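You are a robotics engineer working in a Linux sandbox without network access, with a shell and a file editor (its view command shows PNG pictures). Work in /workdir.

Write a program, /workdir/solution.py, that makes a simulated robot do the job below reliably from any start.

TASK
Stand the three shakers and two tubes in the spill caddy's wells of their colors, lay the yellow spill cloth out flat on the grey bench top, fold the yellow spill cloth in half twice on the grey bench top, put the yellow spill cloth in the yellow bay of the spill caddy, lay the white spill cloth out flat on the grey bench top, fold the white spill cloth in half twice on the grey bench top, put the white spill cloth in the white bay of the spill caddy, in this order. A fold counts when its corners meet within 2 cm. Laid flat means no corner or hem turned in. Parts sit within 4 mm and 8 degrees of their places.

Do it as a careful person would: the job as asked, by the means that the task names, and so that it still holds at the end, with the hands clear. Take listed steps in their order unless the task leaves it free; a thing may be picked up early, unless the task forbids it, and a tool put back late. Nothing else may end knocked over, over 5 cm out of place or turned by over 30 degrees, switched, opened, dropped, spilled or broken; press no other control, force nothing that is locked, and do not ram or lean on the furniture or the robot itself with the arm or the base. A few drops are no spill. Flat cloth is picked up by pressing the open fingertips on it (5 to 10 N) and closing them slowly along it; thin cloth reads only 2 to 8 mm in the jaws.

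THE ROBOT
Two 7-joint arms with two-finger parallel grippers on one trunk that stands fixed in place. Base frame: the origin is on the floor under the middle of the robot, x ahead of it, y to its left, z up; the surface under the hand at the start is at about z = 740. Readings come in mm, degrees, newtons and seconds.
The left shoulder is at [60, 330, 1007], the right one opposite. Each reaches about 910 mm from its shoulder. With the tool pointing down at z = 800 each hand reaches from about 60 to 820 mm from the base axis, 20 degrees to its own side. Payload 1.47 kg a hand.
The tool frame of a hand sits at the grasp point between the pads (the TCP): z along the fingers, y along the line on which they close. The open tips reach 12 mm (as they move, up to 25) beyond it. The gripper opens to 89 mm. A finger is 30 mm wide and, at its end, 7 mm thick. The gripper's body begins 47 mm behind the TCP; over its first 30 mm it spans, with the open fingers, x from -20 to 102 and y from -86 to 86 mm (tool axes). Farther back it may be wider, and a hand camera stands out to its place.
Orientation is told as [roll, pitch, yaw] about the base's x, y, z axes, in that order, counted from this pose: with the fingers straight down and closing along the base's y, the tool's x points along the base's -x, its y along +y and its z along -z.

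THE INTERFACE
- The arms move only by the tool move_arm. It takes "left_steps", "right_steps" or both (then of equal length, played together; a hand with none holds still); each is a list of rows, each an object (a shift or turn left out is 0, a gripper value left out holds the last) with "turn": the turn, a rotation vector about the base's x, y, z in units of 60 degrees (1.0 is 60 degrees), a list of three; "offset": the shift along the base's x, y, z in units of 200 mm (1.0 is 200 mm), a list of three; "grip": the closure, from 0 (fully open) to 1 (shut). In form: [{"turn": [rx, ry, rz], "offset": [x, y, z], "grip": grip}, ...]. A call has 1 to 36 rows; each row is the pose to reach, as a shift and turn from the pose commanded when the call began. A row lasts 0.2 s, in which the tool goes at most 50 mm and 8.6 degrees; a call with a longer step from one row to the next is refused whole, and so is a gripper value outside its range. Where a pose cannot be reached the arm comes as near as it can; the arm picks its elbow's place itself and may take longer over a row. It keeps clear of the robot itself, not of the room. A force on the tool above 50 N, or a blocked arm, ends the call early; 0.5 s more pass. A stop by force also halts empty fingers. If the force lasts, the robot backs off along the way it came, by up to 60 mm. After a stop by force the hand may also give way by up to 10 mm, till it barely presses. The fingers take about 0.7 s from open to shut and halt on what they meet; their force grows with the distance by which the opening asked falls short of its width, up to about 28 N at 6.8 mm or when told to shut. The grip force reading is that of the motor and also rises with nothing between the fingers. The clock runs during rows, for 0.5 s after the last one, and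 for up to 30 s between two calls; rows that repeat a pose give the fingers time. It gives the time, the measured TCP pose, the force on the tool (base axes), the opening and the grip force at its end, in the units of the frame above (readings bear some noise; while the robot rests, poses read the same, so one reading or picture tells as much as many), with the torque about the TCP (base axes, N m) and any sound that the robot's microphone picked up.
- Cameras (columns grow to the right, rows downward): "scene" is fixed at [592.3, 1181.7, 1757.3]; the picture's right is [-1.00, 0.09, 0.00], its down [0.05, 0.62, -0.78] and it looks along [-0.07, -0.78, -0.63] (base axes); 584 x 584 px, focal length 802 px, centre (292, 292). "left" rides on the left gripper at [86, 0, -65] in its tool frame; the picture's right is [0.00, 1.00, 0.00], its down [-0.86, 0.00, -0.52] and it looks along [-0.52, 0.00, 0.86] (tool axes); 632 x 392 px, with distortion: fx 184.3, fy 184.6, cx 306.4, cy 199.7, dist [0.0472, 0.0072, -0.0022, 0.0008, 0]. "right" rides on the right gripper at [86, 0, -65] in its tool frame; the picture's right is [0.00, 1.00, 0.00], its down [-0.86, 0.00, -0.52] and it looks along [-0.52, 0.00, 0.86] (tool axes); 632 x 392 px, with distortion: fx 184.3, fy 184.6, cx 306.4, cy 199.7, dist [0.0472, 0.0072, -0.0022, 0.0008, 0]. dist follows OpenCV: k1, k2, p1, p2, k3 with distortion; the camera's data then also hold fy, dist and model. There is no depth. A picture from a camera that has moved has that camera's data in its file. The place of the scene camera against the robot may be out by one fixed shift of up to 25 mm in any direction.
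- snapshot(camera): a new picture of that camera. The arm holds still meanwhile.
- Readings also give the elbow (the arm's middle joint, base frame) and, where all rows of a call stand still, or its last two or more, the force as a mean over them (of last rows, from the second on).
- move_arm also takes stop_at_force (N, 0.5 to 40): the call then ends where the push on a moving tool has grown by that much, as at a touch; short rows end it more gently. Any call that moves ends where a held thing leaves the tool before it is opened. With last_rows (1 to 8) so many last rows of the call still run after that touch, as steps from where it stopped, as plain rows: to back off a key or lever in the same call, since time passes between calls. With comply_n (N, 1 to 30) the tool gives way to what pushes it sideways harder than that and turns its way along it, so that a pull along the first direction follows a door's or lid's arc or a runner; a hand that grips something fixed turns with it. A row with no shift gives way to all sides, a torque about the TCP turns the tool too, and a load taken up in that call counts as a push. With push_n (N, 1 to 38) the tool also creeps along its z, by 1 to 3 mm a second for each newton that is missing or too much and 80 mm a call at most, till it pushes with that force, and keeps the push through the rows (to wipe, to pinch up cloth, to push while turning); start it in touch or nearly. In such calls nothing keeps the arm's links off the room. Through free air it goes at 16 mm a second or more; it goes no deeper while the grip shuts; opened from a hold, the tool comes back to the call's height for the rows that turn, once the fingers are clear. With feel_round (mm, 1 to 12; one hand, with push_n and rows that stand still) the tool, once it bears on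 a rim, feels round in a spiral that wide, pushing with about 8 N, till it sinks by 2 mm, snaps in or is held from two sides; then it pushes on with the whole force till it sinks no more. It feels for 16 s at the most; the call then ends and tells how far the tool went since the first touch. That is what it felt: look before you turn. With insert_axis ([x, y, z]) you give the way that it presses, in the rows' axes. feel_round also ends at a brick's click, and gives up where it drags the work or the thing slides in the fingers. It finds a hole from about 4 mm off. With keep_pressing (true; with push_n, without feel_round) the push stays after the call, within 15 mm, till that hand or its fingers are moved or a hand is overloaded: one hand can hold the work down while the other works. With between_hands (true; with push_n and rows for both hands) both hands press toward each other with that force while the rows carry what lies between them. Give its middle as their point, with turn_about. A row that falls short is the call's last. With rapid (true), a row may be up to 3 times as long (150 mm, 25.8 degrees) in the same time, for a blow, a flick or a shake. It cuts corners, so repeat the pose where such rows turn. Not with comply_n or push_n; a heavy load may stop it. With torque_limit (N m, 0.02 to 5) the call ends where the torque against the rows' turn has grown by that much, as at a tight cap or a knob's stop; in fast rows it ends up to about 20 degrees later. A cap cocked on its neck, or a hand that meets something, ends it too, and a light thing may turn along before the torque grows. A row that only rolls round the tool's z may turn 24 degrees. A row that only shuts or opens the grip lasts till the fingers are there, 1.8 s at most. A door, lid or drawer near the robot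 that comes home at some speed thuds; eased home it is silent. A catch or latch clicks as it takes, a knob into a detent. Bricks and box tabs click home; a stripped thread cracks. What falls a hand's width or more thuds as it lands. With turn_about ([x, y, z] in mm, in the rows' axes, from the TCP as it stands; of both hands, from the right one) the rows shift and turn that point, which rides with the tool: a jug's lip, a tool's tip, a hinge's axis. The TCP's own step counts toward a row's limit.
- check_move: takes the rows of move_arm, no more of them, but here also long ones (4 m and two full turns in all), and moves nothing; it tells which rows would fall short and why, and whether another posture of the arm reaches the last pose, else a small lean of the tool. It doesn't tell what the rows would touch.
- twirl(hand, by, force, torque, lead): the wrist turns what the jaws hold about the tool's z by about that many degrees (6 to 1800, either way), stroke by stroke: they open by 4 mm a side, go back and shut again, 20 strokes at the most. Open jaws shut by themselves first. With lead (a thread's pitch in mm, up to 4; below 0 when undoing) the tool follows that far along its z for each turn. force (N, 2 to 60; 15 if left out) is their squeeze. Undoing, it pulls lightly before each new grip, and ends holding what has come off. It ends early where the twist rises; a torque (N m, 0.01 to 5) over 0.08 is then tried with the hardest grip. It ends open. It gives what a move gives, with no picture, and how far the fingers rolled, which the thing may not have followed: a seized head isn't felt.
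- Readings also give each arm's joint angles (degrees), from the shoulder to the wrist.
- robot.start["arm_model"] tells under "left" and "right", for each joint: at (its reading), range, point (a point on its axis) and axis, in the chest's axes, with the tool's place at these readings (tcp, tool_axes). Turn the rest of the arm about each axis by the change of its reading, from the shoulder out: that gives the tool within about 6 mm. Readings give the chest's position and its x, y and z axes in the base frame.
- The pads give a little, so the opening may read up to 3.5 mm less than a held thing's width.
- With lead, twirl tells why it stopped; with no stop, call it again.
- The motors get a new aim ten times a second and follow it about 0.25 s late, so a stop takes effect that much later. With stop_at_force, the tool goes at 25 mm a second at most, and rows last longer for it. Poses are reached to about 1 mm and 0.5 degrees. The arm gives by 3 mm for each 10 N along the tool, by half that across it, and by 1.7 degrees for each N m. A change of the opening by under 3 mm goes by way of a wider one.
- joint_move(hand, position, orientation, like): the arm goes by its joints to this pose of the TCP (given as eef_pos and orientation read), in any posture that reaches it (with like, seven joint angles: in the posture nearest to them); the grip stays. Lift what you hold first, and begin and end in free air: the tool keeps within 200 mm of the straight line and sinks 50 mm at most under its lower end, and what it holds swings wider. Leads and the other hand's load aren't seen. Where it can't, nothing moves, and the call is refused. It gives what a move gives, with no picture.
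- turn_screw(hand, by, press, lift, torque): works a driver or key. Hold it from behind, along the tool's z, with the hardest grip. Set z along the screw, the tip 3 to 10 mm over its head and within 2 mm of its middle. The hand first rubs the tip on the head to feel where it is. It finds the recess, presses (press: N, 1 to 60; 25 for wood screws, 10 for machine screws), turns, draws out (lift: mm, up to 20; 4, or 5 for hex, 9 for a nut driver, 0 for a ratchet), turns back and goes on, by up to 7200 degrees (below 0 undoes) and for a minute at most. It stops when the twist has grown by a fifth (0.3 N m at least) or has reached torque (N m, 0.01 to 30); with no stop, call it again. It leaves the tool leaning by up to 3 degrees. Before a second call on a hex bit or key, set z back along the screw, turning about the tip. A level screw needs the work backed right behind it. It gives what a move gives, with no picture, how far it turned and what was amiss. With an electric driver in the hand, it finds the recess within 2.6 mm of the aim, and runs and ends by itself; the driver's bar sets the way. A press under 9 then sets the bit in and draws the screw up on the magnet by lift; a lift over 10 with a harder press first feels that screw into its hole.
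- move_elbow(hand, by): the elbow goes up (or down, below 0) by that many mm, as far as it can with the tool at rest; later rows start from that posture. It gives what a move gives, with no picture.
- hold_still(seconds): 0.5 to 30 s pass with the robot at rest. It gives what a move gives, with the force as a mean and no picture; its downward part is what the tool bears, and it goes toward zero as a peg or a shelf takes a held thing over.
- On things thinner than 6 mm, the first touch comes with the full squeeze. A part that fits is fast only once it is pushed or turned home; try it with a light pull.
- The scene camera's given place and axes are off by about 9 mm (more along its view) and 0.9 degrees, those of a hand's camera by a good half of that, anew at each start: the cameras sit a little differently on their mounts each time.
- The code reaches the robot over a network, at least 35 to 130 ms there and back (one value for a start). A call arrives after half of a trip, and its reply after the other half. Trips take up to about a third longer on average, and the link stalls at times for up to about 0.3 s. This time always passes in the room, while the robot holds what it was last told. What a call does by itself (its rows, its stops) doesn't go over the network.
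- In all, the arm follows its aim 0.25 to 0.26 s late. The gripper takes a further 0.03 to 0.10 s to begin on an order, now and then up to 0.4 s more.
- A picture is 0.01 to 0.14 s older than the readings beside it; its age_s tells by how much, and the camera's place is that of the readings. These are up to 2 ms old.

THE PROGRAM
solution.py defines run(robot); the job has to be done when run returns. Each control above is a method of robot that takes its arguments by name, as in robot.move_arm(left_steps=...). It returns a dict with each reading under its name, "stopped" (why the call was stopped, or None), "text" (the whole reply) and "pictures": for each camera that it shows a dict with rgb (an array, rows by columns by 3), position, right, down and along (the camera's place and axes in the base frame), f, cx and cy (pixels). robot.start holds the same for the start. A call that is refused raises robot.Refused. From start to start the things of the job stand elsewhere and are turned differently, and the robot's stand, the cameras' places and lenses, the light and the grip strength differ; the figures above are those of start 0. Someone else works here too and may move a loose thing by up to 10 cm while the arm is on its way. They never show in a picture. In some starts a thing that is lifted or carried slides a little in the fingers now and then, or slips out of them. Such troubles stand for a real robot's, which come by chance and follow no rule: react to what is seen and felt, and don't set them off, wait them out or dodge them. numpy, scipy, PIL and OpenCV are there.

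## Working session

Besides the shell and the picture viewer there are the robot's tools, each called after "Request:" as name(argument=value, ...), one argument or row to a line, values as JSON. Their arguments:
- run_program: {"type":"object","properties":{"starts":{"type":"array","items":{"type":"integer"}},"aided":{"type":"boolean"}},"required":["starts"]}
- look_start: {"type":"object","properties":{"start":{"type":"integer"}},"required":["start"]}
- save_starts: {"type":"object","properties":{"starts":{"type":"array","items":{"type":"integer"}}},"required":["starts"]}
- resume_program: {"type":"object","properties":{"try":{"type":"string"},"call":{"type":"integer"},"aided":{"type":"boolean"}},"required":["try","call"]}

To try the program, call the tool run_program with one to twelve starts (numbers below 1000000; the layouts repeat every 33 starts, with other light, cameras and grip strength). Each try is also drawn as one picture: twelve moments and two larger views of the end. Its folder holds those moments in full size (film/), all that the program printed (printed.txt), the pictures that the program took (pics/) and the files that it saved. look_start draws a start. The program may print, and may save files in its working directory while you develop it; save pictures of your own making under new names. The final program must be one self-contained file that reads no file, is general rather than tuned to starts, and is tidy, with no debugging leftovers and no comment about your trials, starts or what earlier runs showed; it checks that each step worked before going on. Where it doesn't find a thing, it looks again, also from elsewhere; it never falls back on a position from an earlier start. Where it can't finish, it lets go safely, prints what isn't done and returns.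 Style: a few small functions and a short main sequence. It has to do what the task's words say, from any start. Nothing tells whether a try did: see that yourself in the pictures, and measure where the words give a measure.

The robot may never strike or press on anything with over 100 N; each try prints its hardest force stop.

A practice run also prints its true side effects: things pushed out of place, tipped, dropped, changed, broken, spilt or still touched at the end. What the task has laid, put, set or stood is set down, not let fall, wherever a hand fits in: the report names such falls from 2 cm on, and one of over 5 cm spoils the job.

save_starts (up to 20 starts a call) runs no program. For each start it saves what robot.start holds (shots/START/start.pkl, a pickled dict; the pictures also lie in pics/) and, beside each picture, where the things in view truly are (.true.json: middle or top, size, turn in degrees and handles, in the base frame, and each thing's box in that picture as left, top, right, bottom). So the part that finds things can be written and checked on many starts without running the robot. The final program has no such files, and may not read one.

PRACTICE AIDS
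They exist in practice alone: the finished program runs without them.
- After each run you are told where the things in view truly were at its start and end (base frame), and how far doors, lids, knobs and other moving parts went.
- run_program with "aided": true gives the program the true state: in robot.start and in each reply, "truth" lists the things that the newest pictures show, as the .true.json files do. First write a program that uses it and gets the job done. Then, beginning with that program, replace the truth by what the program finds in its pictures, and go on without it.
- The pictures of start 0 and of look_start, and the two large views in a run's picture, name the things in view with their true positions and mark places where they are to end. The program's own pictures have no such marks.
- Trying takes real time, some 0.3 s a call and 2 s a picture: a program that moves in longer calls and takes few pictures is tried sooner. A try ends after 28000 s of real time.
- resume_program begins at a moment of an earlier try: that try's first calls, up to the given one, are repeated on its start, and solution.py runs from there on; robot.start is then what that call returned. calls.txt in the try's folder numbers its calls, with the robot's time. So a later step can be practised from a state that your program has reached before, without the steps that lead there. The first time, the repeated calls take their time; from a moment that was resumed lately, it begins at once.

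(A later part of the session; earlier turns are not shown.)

Request:
run_program(
  starts=[231,232,233,234,238,241,243,244,247,252,256,260],
)

```text
start 231: the program ran to its end; ended at 1955 s after 869 calls; force stops 0; side effects: spill cloth yellow is still touched; picture: runs/023_start231/film.png
truly, at the start (base frame, mm): spill caddy middle [436.0, -389.0, 756.0], turned 107.0 degrees; orange acid neutralizer shaker middle [503.0, -135.0, 787.0], turned -74.0 degrees; blue base neutralizer shaker middle [532.0, -61.0, 787.0], turned 178.0 degrees; purple absorbent shaker middle [808.0, 47.0, 787.0], turned 160.0 degrees; black waste bag tube middle [732.0, 16.0, 780.0], turned -96.0 degrees; green test strip tube middle [744.0, 136.0, 780.0], turned 138.0 degrees; yellow spill cloth middle [725.0, 347.0, 759.0]; grey bench top top [599.0, -98.0, 740.0], turned -90.0 degrees; yellow bay of the spill caddy top [531.0, -392.0, 744.0], turned 107.0 degrees; white spill cloth middle [512.0, 419.0, 760.0]; white bay of the spill caddy top [359.0, -444.0, 744.0], turned 107.0 degrees
truly, at the end (base frame, mm): spill caddy middle [436.0, -389.0, 756.0], turned 107.0 degrees; orange acid neutralizer shaker middle [546.0, -259.0, 791.0], turned -104.0 degrees; blue base neutralizer shaker middle [471.0, -282.0, 791.0], turned 155.0 degrees; purple absorbent shaker middle [398.0, -305.0, 791.0], turned 168.0 degrees; black waste bag tube middle [330.0, -326.0, 784.0], turned -32.0 degrees; green test strip tube middle [269.0, -344.0, 784.0], turned -155.0 degrees; yellow spill cloth middle [381.0, 30.0, 745.0]; grey bench top top [599.0, -98.0, 740.0], turned -90.0 degrees; yellow bay of the spill caddy top [530.0, -392.0, 744.0],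 turned 107.0 degrees; white spill cloth middle [512.0, 419.0, 760.0]; white bay of the spill caddy top [358.0, -444.0, 744.0], turned 107.0 degrees

start 232: the program ran to its end; ended at 1845 s after 809 calls; force stops 0; side effects: spill cloth yellow is still touched; picture: runs/023_start232/film.png
truly, at the start (base frame, mm): spill caddy middle [487.0, -545.0, 756.0], turned 67.0 degrees; orange acid neutralizer shaker middle [589.0, -301.0, 787.0], turned -82.0 degrees; blue base neutralizer shaker middle [688.0, -77.0, 787.0], turned -118.0 degrees; purple absorbent shaker middle [495.0, -252.0, 787.0], turned 179.0 degrees; black waste bag tube middle [407.0, -109.0, 780.0], turned -158.0 degrees; green test strip tube middle [774.0, -21.0, 780.0], turned -148.0 degrees; yellow spill cloth middle [726.0, 147.0, 759.0]; grey bench top top [599.0, -298.0, 740.0], turned -90.0 degrees; yellow bay of the spill caddy top [558.0, -607.0, 744.0], turned 67.0 degrees; white spill cloth middle [576.0, 238.0, 758.0]; white bay of the spill caddy top [392.0, -538.0, 744.0], turned 67.0 degrees
truly, at the end (base frame, mm): spill caddy middle [487.0, -545.0, 756.0], turned 67.0 degrees; orange acid neutralizer shaker middle [654.0, -515.0, 791.0], turned -101.0 degrees; blue base neutralizer shaker middle [582.0, -485.0, 791.0], turned -157.0 degrees; purple absorbent shaker middle [510.0, -454.0, 791.0], turned 154.0 degrees; black waste bag tube middle [446.0, -429.0, 784.0], turned 156.0 degrees; green test strip tube middle [386.0, -403.0, 784.0], turned 131.0 degrees; yellow spill cloth middle [268.0, -65.0, 827.0]; grey bench top top [599.0, -298.0, 740.0], turned -90.0 degrees; white spill cloth middle [576.0, 238.0, 758.0]; white bay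 of the spill caddy top [392.0, -538.0, 744.0], turned 67.0 degrees

start 233: the program ran to its end; ended at 1979 s after 907 calls; force stops 0; side effects: spill cloth yellow is still touched; picture: runs/023_start233/film.png
truly, at the start (base frame, mm): spill caddy middle [508.0, -347.0, 756.0], turned -49.0 degrees; orange acid neutralizer shaker middle [395.0, -3.0, 787.0], turned -101.0 degrees; blue base neutralizer shaker middle [499.0, 132.0, 787.0], turned 1.0 degrees; purple absorbent shaker middle [615.0, 80.0, 787.0], turned 109.0 degrees; black waste bag tube middle [552.0, -68.0, 780.0], turned 107.0 degrees; green test strip tube middle [854.0, -36.0, 780.0], turned 169.0 degrees; yellow spill cloth middle [726.0, 347.0, 759.0]; grey bench top top [599.0, -98.0, 740.0], turned -90.0 degrees; yellow bay of the spill caddy top [420.0, -384.0, 744.0], turned -49.0 degrees; white spill cloth middle [517.0, 435.0, 761.0]; white bay of the spill caddy top [556.0, -265.0, 744.0], turned -49.0 degrees
truly, at the end (base frame, mm): spill caddy middle [507.0, -347.0, 756.0], turned -49.0 degrees; orange acid neutralizer shaker middle [458.0, -510.0, 791.0], turned -169.0 degrees; blue base neutralizer shaker middle [517.0, -459.0, 791.0], turned -28.0 degrees; purple absorbent shaker middle [576.0, -408.0, 791.0], turned 95.0 degrees; black waste bag tube middle [629.0, -362.0, 784.0], turned 91.0 degrees; green test strip tube middle [677.0, -320.0, 784.0], turned 75.0 degrees; yellow spill cloth middle [346.0, 75.0, 756.0]; grey bench top top [599.0, -98.0, 740.0], turned -90.0 degrees; yellow bay of the spill caddy top [420.0, -383.0, 744.0], turned -49.0 degrees; white spill cloth middle [517.0, 435.0, 761.0]; white bay of the spill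 caddy top [555.0, -265.0, 744.0], turned -49.0 degrees

start 234: the program ran to its end; ended at 1962 s after 828 calls; force stops 0; side effects: none; picture: runs/023_start234/film.png
truly, at the start (base frame, mm): spill caddy middle [517.0, -452.0, 756.0], turned -42.0 degrees; orange acid neutralizer shaker middle [651.0, 125.0, 787.0], turned 1.0 degrees; blue base neutralizer shaker middle [773.0, -21.0, 787.0], turned -67.0 degrees; purple absorbent shaker middle [532.0, -134.0, 787.0], turned -137.0 degrees; black waste bag tube middle [698.0, -86.0, 780.0], turned 168.0 degrees; green test strip tube middle [637.0, 1.0, 780.0], turned -33.0 degrees; yellow spill cloth middle [725.0, 247.0, 759.0]; grey bench top top [599.0, -198.0, 740.0], turned -90.0 degrees; yellow bay of the spill caddy top [434.0, -498.0, 744.0], turned -42.0 degrees; white spill cloth middle [576.0, 338.0, 758.0]; white bay of the spill caddy top [556.0, -365.0, 744.0], turned -42.0 degrees
truly, at the end (base frame, mm): spill caddy middle [516.0, -451.0, 756.0], turned -43.0 degrees; orange acid neutralizer shaker middle [486.0, -618.0, 791.0], turned -75.0 degrees; blue base neutralizer shaker middle [539.0, -563.0, 791.0], turned -57.0 degrees; purple absorbent shaker middle [591.0, -504.0, 791.0], turned -179.0 degrees; black waste bag tube middle [638.0, -453.0, 784.0], turned -76.0 degrees; green test strip tube middle [682.0, -405.0, 784.0], turned 35.0 degrees; yellow spill cloth middle [492.0, 4.0, 746.0]; grey bench top top [599.0, -198.0, 740.0], turned -90.0 degrees; yellow bay of the spill caddy top [433.0, -497.0, 744.0], turned -43.0 degrees; white spill cloth middle [576.0, 338.0, 758.0]; white bay of the spill caddy top [555.0, -364.0, 744.0], turned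 -43.0 degrees; folded teal scrub top middle [428.0, 588.0, 769.0], turned -89.0 degrees; folded teal scrub top middle [435.0, 591.0, 749.0], turned -91.0 degrees

start 238: the program ran to its end; ended at 1883 s after 822 calls; force stops 0; side effects: none; picture: runs/023_start238/film.png
truly, at the start (base frame, mm): spill caddy middle [504.0, -447.0, 756.0], turned 91.0 degrees; orange acid neutralizer shaker middle [457.0, -48.0, 787.0], turned 28.0 degrees; blue base neutralizer shaker middle [611.0, -56.0, 787.0], turned 123.0 degrees; purple absorbent shaker middle [712.0, -29.0, 787.0], turned 88.0 degrees; black waste bag tube middle [628.0, -263.0, 780.0], turned -69.0 degrees; green test strip tube middle [623.0, -182.0, 780.0], turned 87.0 degrees; yellow spill cloth middle [776.0, 297.0, 759.0]; grey bench top top [649.0, -148.0, 740.0], turned -90.0 degrees; yellow bay of the spill caddy top [594.0, -476.0, 744.0], turned 91.0 degrees; white spill cloth middle [572.0, 371.0, 759.0]; white bay of the spill caddy top [414.0, -478.0, 744.0], turned 91.0 degrees
truly, at the end (base frame, mm): spill caddy middle [503.0, -447.0, 756.0], turned 91.0 degrees; orange acid neutralizer shaker middle [646.0, -353.0, 791.0], turned -39.0 degrees; blue base neutralizer shaker middle [568.0, -354.0, 791.0], turned 95.0 degrees; purple absorbent shaker middle [490.0, -355.0, 791.0], turned 60.0 degrees; black waste bag tube middle [420.0, -355.0, 784.0], turned -139.0 degrees; green test strip tube middle [356.0, -357.0, 784.0], turned 68.0 degrees; yellow spill cloth middle [506.0, -29.0, 746.0]; grey bench top top [649.0, -148.0, 740.0], turned -90.0 degrees; white spill cloth middle [572.0, 371.0, 759.0]; white bay of the spill caddy top [414.0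, -478.0, 744.0], turned 91.0 degrees; folded teal scrub top middle [479.0, 638.0, 769.0], turned -89.0 degrees; folded teal scrub top middle [486.0, 641.0, 749.0], turned -91.0 degrees

start 241: the program ran to its end; ended at 1953 s after 857 calls; force stops 0; side effects: spill cloth yellow is still touched; picture: runs/023_start241/film.png
truly, at the start (base frame, mm): spill caddy middle [609.0, -367.0, 756.0], turned -80.0 degrees; orange acid neutralizer shaker middle [620.0, 140.0, 787.0], turned 42.0 degrees; blue base neutralizer shaker middle [602.0, -58.0, 787.0], turned -74.0 degrees; purple absorbent shaker middle [814.0, 29.0, 787.0], turned -114.0 degrees; black waste bag tube middle [533.0, -77.0, 780.0], turned -163.0 degrees; green test strip tube middle [465.0, -130.0, 780.0], turned -110.0 degrees; yellow spill cloth middle [725.0, 247.0, 759.0]; grey bench top top [599.0, -198.0, 740.0], turned -90.0 degrees; yellow bay of the spill caddy top [515.0, -353.0, 744.0], turned -80.0 degrees; white spill cloth middle [576.0, 338.0, 758.0]; white bay of the spill caddy top [693.0, -321.0, 744.0], turned -80.0 degrees
truly, at the end (base frame, mm): spill caddy middle [609.0, -367.0, 756.0], turned -80.0 degrees; orange acid neutralizer shaker middle [483.0, -483.0, 791.0], turned -18.0 degrees; blue base neutralizer shaker middle [560.0, -469.0, 791.0], turned -115.0 degrees; purple absorbent shaker middle [637.0, -455.0, 791.0], turned -151.0 degrees; black waste bag tube middle [706.0, -444.0, 784.0], turned 9.0 degrees; green test strip tube middle [769.0, -432.0, 784.0], turned -129.0 degrees; yellow spill cloth middle [498.0, 12.0, 747.0]; grey bench top top [599.0, -198.0, 740.0], turned -90.0 degrees; yellow bay of the spill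 caddy top [515.0, -353.0, 744.0], turned -80.0 degrees; white spill cloth middle [576.0, 338.0, 758.0]; white bay of the spill caddy top [693.0, -321.0, 744.0], turned -80.0 degrees

start 243: the program ran to its end; ended at 1984 s after 856 calls; force stops 0; side effects: spill cloth yellow is still touched; picture: runs/023_start243/film.png
truly, at the start (base frame, mm): spill caddy middle [491.0, -574.0, 756.0], turned 123.0 degrees; orange acid neutralizer shaker middle [709.0, -31.0, 787.0], turned -109.0 degrees; blue base neutralizer shaker middle [505.0, -119.0, 787.0], turned 57.0 degrees; purple absorbent shaker middle [685.0, -194.0, 787.0], turned 55.0 degrees; black waste bag tube middle [542.0, -319.0, 780.0], turned 15.0 degrees; green test strip tube middle [691.0, -104.0, 780.0], turned 75.0 degrees; yellow spill cloth middle [726.0, 197.0, 759.0]; grey bench top top [599.0, -248.0, 740.0], turned -90.0 degrees; yellow bay of the spill caddy top [583.0, -551.0, 744.0], turned 123.0 degrees; white spill cloth middle [529.0, 247.0, 758.0]; white bay of the spill caddy top [432.0, -648.0, 744.0], turned 123.0 degrees
truly, at the end (base frame, mm): spill caddy middle [490.0, -574.0, 756.0], turned 123.0 degrees; orange acid neutralizer shaker middle [560.0, -418.0, 791.0], turned -115.0 degrees; blue base neutralizer shaker middle [494.0, -460.0, 791.0], turned 15.0 degrees; purple absorbent shaker middle [429.0, -503.0, 791.0], turned 15.0 degrees; black waste bag tube middle [371.0, -540.0, 784.0], turned -23.0 degrees; green test strip tube middle [317.0, -575.0, 784.0], turned 162.0 degrees; yellow spill cloth middle [390.0, -24.0, 744.0]; grey bench top top [599.0, -248.0, 740.0], turned -90.0 degrees; yellow bay of the spill caddy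 top [582.0, -550.0, 744.0], turned 123.0 degrees; white spill cloth middle [529.0, 247.0, 758.0]; white bay of the spill caddy top [430.0, -648.0, 744.0], turned 123.0 degrees

start 244: the program ran to its end; ended at 523 s after 379 calls; force stops 0; side effects: none; picture: runs/023_start244/film.png
truly, at the start (base frame, mm): spill caddy middle [470.0, -356.0, 756.0], turned 113.0 degrees; orange acid neutralizer shaker middle [502.0, 87.0, 787.0], turned -62.0 degrees; blue base neutralizer shaker middle [815.0, -33.0, 787.0], turned -26.0 degrees; purple absorbent shaker middle [529.0, -29.0, 787.0], turned -75.0 degrees; black waste bag tube middle [722.0, -66.0, 780.0], turned -99.0 degrees; green test strip tube middle [446.0, -139.0, 780.0], turned -15.0 degrees; yellow spill cloth middle [725.0, 347.0, 759.0]; grey bench top top [599.0, -98.0, 740.0], turned -90.0 degrees; yellow bay of the spill caddy top [565.0, -349.0, 744.0], turned 113.0 degrees; white spill cloth middle [527.0, 409.0, 758.0]; white bay of the spill caddy top [398.0, -418.0, 744.0], turned 113.0 degrees
truly, at the end (base frame, mm): spill caddy middle [469.0, -356.0, 756.0], turned 113.0 degrees; orange acid neutralizer shaker middle [566.0, -216.0, 791.0], turned -93.0 degrees; blue base neutralizer shaker middle [494.0, -246.0, 791.0], turned -36.0 degrees; purple absorbent shaker middle [422.0, -276.0, 791.0], turned -114.0 degrees; black waste bag tube middle [734.0, 8.0, 756.0], turned -13.0 degrees; green test strip tube middle [298.0, -327.0, 784.0], turned 5.0 degrees; yellow spill cloth middle [725.0, 347.0, 759.0]; grey bench top top [599.0, -98.0, 740.0], turned -90.0 degrees; yellow bay of the spill caddy top [564.0, -349.0, 744.0], turned 113.0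 degrees; white spill cloth middle [527.0, 409.0, 758.0]; white bay of the spill caddy top [398.0, -418.0, 744.0], turned 113.0 degrees

start 247: the program ran to its end; ended at 2059 s after 896 calls; force stops 0; side effects: spill cloth yellow is still touched; picture: runs/023_start247/film.png
truly, at the start (base frame, mm): spill caddy middle [490.0, -494.0, 756.0], turned -6.0 degrees; orange acid neutralizer shaker middle [798.0, -169.0, 787.0], turned 32.0 degrees; blue base neutralizer shaker middle [584.0, -222.0, 787.0], turned 53.0 degrees; purple absorbent shaker middle [555.0, -19.0, 787.0], turned -72.0 degrees; black waste bag tube middle [652.0, -201.0, 780.0], turned -29.0 degrees; green test strip tube middle [439.0, -260.0, 780.0], turned -2.0 degrees; yellow spill cloth middle [726.0, 197.0, 759.0]; grey bench top top [599.0, -248.0, 740.0], turned -90.0 degrees; yellow bay of the spill caddy top [450.0, -581.0, 744.0], turned -6.0 degrees; white spill cloth middle [576.0, 288.0, 758.0]; white bay of the spill caddy top [469.0, -402.0, 744.0], turned -6.0 degrees
truly, at the end (base frame, mm): spill caddy middle [489.0, -494.0, 756.0], turned -6.0 degrees; orange acid neutralizer shaker middle [564.0, -646.0, 791.0], turned -58.0 degrees; blue base neutralizer shaker middle [572.0, -569.0, 791.0], turned 19.0 degrees; purple absorbent shaker middle [582.0, -491.0, 791.0], turned 179.0 degrees; black waste bag tube middle [588.0, -423.0, 784.0], turned -91.0 degrees; green test strip tube middle [595.0, -358.0, 784.0], turned -84.0 degrees; yellow spill cloth middle [394.0, -20.0, 744.0]; grey bench top top [599.0, -248.0, 740.0], turned -90.0 degrees; yellow bay of the spill caddy top [449.0, -580.0, 744.0], turned -6.0 degrees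; white spill cloth middle [576.0, 288.0, 758.0]; white bay of the spill caddy top [468.0, -401.0, 744.0], turned -6.0 degrees

start 252: the program ran to its end; ended at 1501 s after 1089 calls; force stops 0; side effects: spill cloth yellow is still touched; picture: runs/023_start252/film.png
truly, at the start (base frame, mm): spill caddy middle [584.0, -456.0, 756.0], turned -174.0 degrees; orange acid neutralizer shaker middle [733.0, -159.0, 787.0], turned -134.0 degrees; blue base neutralizer shaker middle [591.0, -75.0, 787.0], turned 89.0 degrees; purple absorbent shaker middle [651.0, 98.0, 787.0], turned -177.0 degrees; black waste bag tube middle [671.0, 13.0, 780.0], turned 128.0 degrees; green test strip tube middle [665.0, -108.0, 780.0], turned 48.0 degrees; yellow spill cloth middle [775.0, 297.0, 759.0]; grey bench top top [649.0, -148.0, 740.0], turned -90.0 degrees; yellow bay of the spill caddy top [605.0, -364.0, 744.0], turned -174.0 degrees; white spill cloth middle [626.0, 388.0, 758.0]; white bay of the spill caddy top [623.0, -543.0, 744.0], turned -174.0 degrees
truly, at the end (base frame, mm): spill caddy middle [583.0, -456.0, 756.0], turned -174.0 degrees; orange acid neutralizer shaker middle [478.0, -321.0, 791.0], turned 152.0 degrees; blue base neutralizer shaker middle [485.0, -400.0, 791.0], turned 70.0 degrees; purple absorbent shaker middle [493.0, -476.0, 791.0], turned 53.0 degrees; black waste bag tube middle [499.0, -546.0, 784.0], turned 43.0 degrees; green test strip tube middle [505.0, -610.0, 784.0], turned -65.0 degrees; yellow spill cloth middle [156.0, 515.0, 914.0]; grey bench top top [649.0, -148.0, 740.0], turned -90.0 degrees; yellow bay of the spill caddy top [604.0, -364.0, 744.0], turned -174.0 degrees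; white spill cloth middle [626.0, 388.0, 758.0]; white bay of the spill caddy top [622.0, -543.0, 744.0], turned -174.0 degrees; folded teal scrub top middle [478.0, 638.0, 769.0], turned -89.0 degrees

start 256: the program ran to its end; ended at 1916 s after 830 calls; force stops 0; side effects: none; picture: runs/023_start256/film.png
truly, at the start (base frame, mm): spill caddy middle [526.0, -443.0, 756.0], turned 126.0 degrees; orange acid neutralizer shaker middle [683.0, -18.0, 787.0], turned -92.0 degrees; blue base neutralizer shaker middle [617.0, -98.0, 787.0], turned 69.0 degrees; purple absorbent shaker middle [662.0, 114.0, 787.0], turned 52.0 degrees; black waste bag tube middle [501.0, -172.0, 780.0], turned 121.0 degrees; green test strip tube middle [638.0, 51.0, 780.0], turned -31.0 degrees; yellow spill cloth middle [775.0, 297.0, 759.0]; grey bench top top [649.0, -148.0, 740.0], turned -90.0 degrees; yellow bay of the spill caddy top [617.0, -415.0, 744.0], turned 126.0 degrees; white spill cloth middle [557.0, 368.0, 759.0]; white bay of the spill caddy top [471.0, -520.0, 744.0], turned 126.0 degrees
truly, at the end (base frame, mm): spill caddy middle [526.0, -443.0, 756.0], turned 126.0 degrees; orange acid neutralizer shaker middle [589.0, -283.0, 791.0], turned -98.0 degrees; blue base neutralizer shaker middle [525.0, -329.0, 791.0], turned 47.0 degrees; purple absorbent shaker middle [462.0, -375.0, 791.0], turned 25.0 degrees; black waste bag tube middle [405.0, -416.0, 784.0], turned 147.0 degrees; green test strip tube middle [353.0, -454.0, 784.0], turned -103.0 degrees; yellow spill cloth middle [505.0, 41.0, 751.0]; grey bench top top [649.0, -148.0, 740.0], turned -90.0 degrees; yellow bay of the spill caddy top [617.0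, -414.0, 744.0], turned 126.0 degrees; white spill cloth middle [557.0, 368.0, 759.0]

start 260: the program ran to its end; ended at 1936 s after 843 calls; force stops 0; side effects: spill cloth yellow is still touched; picture: runs/023_start260/film.png
truly, at the start (base frame, mm): spill caddy middle [405.0, -348.0, 756.0], turned 9.0 degrees; orange acid neutralizer shaker middle [628.0, 8.0, 787.0], turned -58.0 degrees; blue base neutralizer shaker middle [608.0, -88.0, 787.0], turned -43.0 degrees; purple absorbent shaker middle [749.0, -105.0, 787.0], turned 142.0 degrees; black waste bag tube middle [396.0, -66.0, 780.0], turned -146.0 degrees; green test strip tube middle [512.0, -64.0, 780.0], turned -110.0 degrees; yellow spill cloth middle [726.0, 347.0, 759.0]; grey bench top top [599.0, -98.0, 740.0], turned -90.0 degrees; yellow bay of the spill caddy top [389.0, -442.0, 744.0], turned 9.0 degrees; white spill cloth middle [576.0, 438.0, 758.0]; white bay of the spill caddy top [361.0, -264.0, 744.0], turned 9.0 degrees
truly, at the end (base frame, mm): spill caddy middle [404.0, -348.0, 756.0], turned 9.0 degrees; orange acid neutralizer shaker middle [516.0, -475.0, 791.0], turned -152.0 degrees; blue base neutralizer shaker middle [504.0, -399.0, 791.0], turned -90.0 degrees; purple absorbent shaker middle [493.0, -321.0, 791.0], turned 65.0 degrees; black waste bag tube middle [481.0, -252.0, 784.0], turned -174.0 degrees; green test strip tube middle [472.0, -190.0, 784.0], turned -166.0 degrees; yellow spill cloth middle [487.0, 73.0, 746.0]; grey bench top top [599.0, -98.0, 740.0], turned -90.0 degrees; yellow bay of the spill caddy top [388.0, -441.0, 744.0], turned 9.0 degrees; white spill cloth middle [576.0, 438.0, 758.0]; white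 bay of the spill caddy top [360.0, -263.0, 744.0], turned 9.0 degrees
```

```bash
cd /workdir; cat > dev/a23.py <<'EOF'
import glob,re,sys,numpy as np,collections
H=collections.defaultdict(list); R=collections.defaultdict(list); F=collections.defaultdict(list); O=collections.defaultdict(list); S=collections.defaultdict(list)
for d in sorted(glob.glob(f'/workdir/runs/{sys.argv[1]}_*')):
    prev=None; var=None; g=None; ledge=None; rim=None; pin=[]; op=None; f2=None; lastpin=None
    for l in open(d+'/log.txt'):
        w=l.split()
        if l.startswith('VAR lay'): var=tuple(w[2:]); pin=[]
        if l.startswith('VAR skew'): skew=w[2]
        if l.startswith('VAR fold2'): f2=' '.join(w[2:]); op=None
        if l.startswith('VAR op'): op=w[2]; f2=None; rim=0
        if l.startswith('PINCH'): pin.append(eval(l[l.index('['):]))
        if l.startswith('RIM'): rim=float(w[3])
        if l.startswith('SEE'):
            m=re.search(r'side (\S+) box (\S+) (\S+)',l); cur=(float(m[1]),float(m[2]),float(m[3])); k=w[3]; n=int(w[1])
            if k=='lay' and var:
                cs=eval(l[l.rindex('['):])
                if 150<prev[0]<195: H[var[:3]].append((cur[0],len(pin),prev))
                if prev[0]>195: R[var[3]].append((cur[0],prev[0],len(cs)==4 and all(f<1.5 and a<106 for a,f in cs) and cur[2]>238 and cur[0]>240.5)); lastpin=var[3]
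            if k=='fold1' and prev[0]>230: S[skew,lastpin].append(cur[1])
            if k in('fold2',op) and not(115<cur[1]<160 and 110<cur[2]<155):
                if k=='fold2': F[f2].append((ledge,rim,99,99,cur[1]))
                else: O[op].append((g,(99,99),rim,d[-3:],n))
                op=f2=None
            var=None; prev=cur
        if l.startswith('GAP'):
            new=(float(w[5]),float(w[6]))
            if w[1]=='fold1': ledge=new[0]
            elif w[1]=='fold2': F[f2].append((ledge,rim,*new,prev[1])); f2=None
            else: O[w[1]].append((g,new,rim,d[-3:],n)); op=None
            g=new
print('half-folded: n, >190, >228, retried')
for k,v in sorted(H.items()): a=np.array([x[:2] for x in v]); print(k,len(v),(a[:,0]>190).mean().round(2),(a[:,0]>228).mean().round(2),(a[:,1]>1).mean().round(2),'strips',[round(x[0]) for x in v if x[2][2]<140 and x[2][1]>240])
print('release')
for k,v in sorted(R.items()): a=np.array(v,float); b=a[a[:,1]>228]; print(k,len(v),'flat',a[:,2].mean().round(2),'| from>228',len(b),b[:,2].mean().round(2),np.percentile(b[:,0],[10,25,50,75]))
for k,v in sorted(S.items(),key=str): print('fold1',k,sorted(np.round(v).astype(int).tolist()))
for k,v in F.items(): print('fold2',k,' '.join(f'[{a:.0f} r{b:.0f} {c:.0f},{d:.0f} {e:.0f}]' for a,b,c,d,e in sorted(v)))
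for k,v in O.items():
    n=lambda g:np.hypot(*np.maximum(g,0)); dg=np.array([n(b)-n(a) for a,b,*_ in v])
    print('op',k,len(v),'dgap',np.percentile(dg,[10,25,50,75,90]).round(1),'\n   ',' '.join(f'({a[0]:.0f},{a[1]:.0f})r{r:.0f}({b[0]:.0f},{b[1]:.0f})' for a,b,r,*_ in sorted(v)))
EOF
python3 dev/a23.py 023
```

```text
half-folded: n, >190, >228, retried
('42', '3.5', '29') 23 0.65 0.22 0.04 strips [169, 199, 244, 245]
('42', '4', '55') 12 0.42 0.17 0.0 strips [228, 216, 149]
('42', '6', '29') 30 0.43 0.37 0.13 strips [166, 175, 180, 150, 246, 237, 156, 183, 188, 242, 186]
('50', '3', '29') 22 0.55 0.27 0.05 strips [165, 243, 161, 238, 151, 161, 240, 160, 176, 164, 172, 166]
('50', '6', '29') 17 0.47 0.24 0.0 strips [159, 191, 174, 233, 186]
('50', '6', '55') 23 0.26 0.0 0.0 strips [201, 170, 188, 213, 156]
release
0 26 flat 0.58 | from>228 12 0.75 [240.15 240.6  241.1  241.75]
3 31 flat 0.42 | from>228 18 0.5 [232.52  238.625 240.4   241.8  ]
5 29 flat 0.41 | from>228 19 0.53 [228.56 238.15 241.4  241.7 ]
fold1 ('10', '0') [254, 254, 255, 255, 258, 259, 260, 260, 263, 268, 274]
fold1 ('10', '3') [250, 252, 252, 254, 255, 258, 259, 261, 261, 274]
fold1 ('10', '5') [252, 254, 255, 255, 256, 258, 268, 273]
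fold1 ('10', None) [256]
fold1 ('14', '0') [255, 256, 257, 258, 259, 263, 271]
fold1 ('14', '3') [255, 256, 258, 260, 261, 261, 270, 272, 274, 275]
fold1 ('14', '5') [256, 258, 259, 262, 263, 272, 275]
fold2 rim [-0 r14 23,6 132] [0 r15 26,4 132] [2 r8 12,5 136] [2 r8 9,4 134] [2 r16 18,6 133] [4 r8 12,6 135] [5 r8 16,5 132] [5 r16 18,3 135] [5 r16 20,4 135] [6 r7 10,9 132] [6 r8 4,5 133] [6 r8 16,12 135] [7 r9 24,4 136] [8 r9 10,5 135] [8 r13 18,18 135] [9 r9 12,6 135] [11 r10 13,7 134] [12 r8 5,3 136] [12 r10 44,21 149] [13 r8 33,1 142] [16 r10 35,-13 140] [17 r9 2,30 132]
fold2 plain 44 3.5 [3 r5 99,99 255] [3 r8 99,99 245] [5 r12 99,99 209] [6 r4 99,99 196] [8 r4 99,99 230] [8 r8 99,99 255] [9 r7 99,99 226] [12 r6 99,99 182] [12 r6 99,99 211]
fold2 plain 44 5 [6 r12 99,99 255] [8 r12 99,99 122] [11 r7 30,-1 138] [11 r8 99,99 186]
op end 16 dgap [-5.8 -3.8 -0.3  2.3  2.9] 
    (2,10)r18(-0,8) (4,-1)r18(5,-3) (8,2)r18(11,-1) (9,4)r19(11,4) (12,-1)r18(14,-1) (13,6)r20(10,2) (13,7)r16(8,5) (14,-0)r19(9,5) (14,12)r17(17,10) (15,-1)r14(16,-1) (16,-2)r18(20,-2) (17,-1)r13(11,-2) (17,4)r13(16,1) (20,1)r16(22,0) (20,4)r14(18,-1) (26,4)r14(18,1)
op corner 16 dgap [-5.5 -4.  -2.6  0.3  3.9] 
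    (4,5)r10(2,3) (5,3)r10(5,5) (8,4)r11(4,-2) (10,9)r10(8,-1) (10,17)r11(4,16) (11,1)r10(12,-1) (14,5)r11(12,-1) (15,16)r11(14,12) (16,5)r11(14,-0) (16,-1)r11(23,0) (16,12)r11(17,10) (18,-1)r12(99,99) (18,6)r12(15,1) (20,11)r14(12,-1) (23,-1)r11(23,-1) (28,-1)r12(25,-2)
op endh 14 dgap [-9.1 -5.5 -2.2  2.4  6.1] 
    (2,3)r22(2,-0) (8,5)r18(5,3) (11,-1)r19(6,-1) (11,-1)r16(10,0) (11,4)r18(6,17) (12,5)r18(20,11) (14,10)r17(8,10) (16,1)r15(6,8) (18,18)r19(10,17) (20,-2)r16(7,-3) (21,0)r18(23,-1) (22,7)r19(26,9) (22,0)r16(24,0) (24,-1)r14(14,-1)
op hem 12 dgap [-2.6 -0.6  1.2  2.8  3.1] 
    (2,-0)r14(4,-2) (3,23)r13(6,18) (4,-2)r15(9,-3) (8,-1)r19(9,0) (8,7)r16(8,2) (8,2)r12(9,-1) (12,11)r12(14,8) (12,5)r18(11,1) (14,-1)r12(17,-1) (14,-0)r16(16,-2) (15,1)r17(17,4) (17,10)r14(22,7)
op pat 13 dgap [-0.5  0.3  0.9  1.2  2.3] 
    (4,-2)r0(4,-1) (4,16)r0(5,16) (5,3)r0(8,2) (10,5)r0(12,5) (12,-1)r0(14,-1) (12,6)r0(14,5) (12,6)r0(13,6) (14,-1)r0(14,-0) (14,-1)r0(15,-1) (14,19)r0(14,20) (17,10)r0(14,10) (18,1)r0(19,0) (24,0)r0(28,-1)
op crease 14 dgap [-1.8 -0.8  1.   3.1  5.4] 
    (5,16)r20(3,23) (5,5)r20(8,7) (6,8)r18(11,1) (6,17)r18(14,19) (8,10)r16(2,10) (9,-1)r18(10,-0) (9,0)r21(14,-1) (10,2)r16(8,4) (12,-1)r21(11,-1) (14,-1)r16(12,11) (18,3)r18(20,1) (19,0)r14(21,0) (23,6)r19(15,16) (24,4)r16(24,-1)
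```

```bash
cd /workdir; ls; ls dev dev/parts; wc -l dev/parts/*; cat dev/build.sh; cat dev/wrapper.py
```

```text
dev
pics
runs
shots
solution.py
start0
dev:
70_cloth_run014.py.txt
__pycache__
a23.py
bays.py
build.sh
cl0.py
dbg.py
devx.py
devx2.py
lab016.py
lab017.py
lab019.py
lab020.py
lab021.py
lab023.py
lg.sh
mock.py
mont.py
off.py
packs.py
parts
parts_015
parts_016
parts_019
parts_020
parts_021
parts_022
rig0.py
rows.py
seq.py
sim
sol.py
strip.py
sum.py
t1.py
t10.py
t11.py
t12.py
t13.py
t14.py
t15.py
t16.py
t17.py
t18.py
t19.py
t2.py
t20.py
t21.py
t22.py
t23.py
t24.py
t3.py
t4.py
t5.py
t6.py
t7.py
t8.py
t9.py
view
wrapper.py

dev/parts:
10_core.py
20_view.py
30_find.py
40_room.py
50_bottles.py
60_outline.py
70_cloth.py
80_fold.py
90_main.py
  211 dev/parts/10_core.py
  159 dev/parts/20_view.py
  191 dev/parts/30_find.py
  172 dev/parts/40_room.py
  250 dev/parts/50_bottles.py
  121 dev/parts/60_outline.py
  262 dev/parts/70_cloth.py
  315 dev/parts/80_fold.py
   43 dev/parts/90_main.py
 1724 total
#!/bin/sh
cd /workdir; cat dev/parts/*.py > dev/sol.py
import sys; sys.path.insert(0,'/workdir/dev')
import sol, devx2
from dbg import *
END=1797953561
def run(robot):
    np.set_printoptions(precision=1,suppress=True,linewidth=250)
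    s=Spy(robot); s.stop=END
    try: sol.run(s)
    except Exception: print(traceback.format_exc())
```

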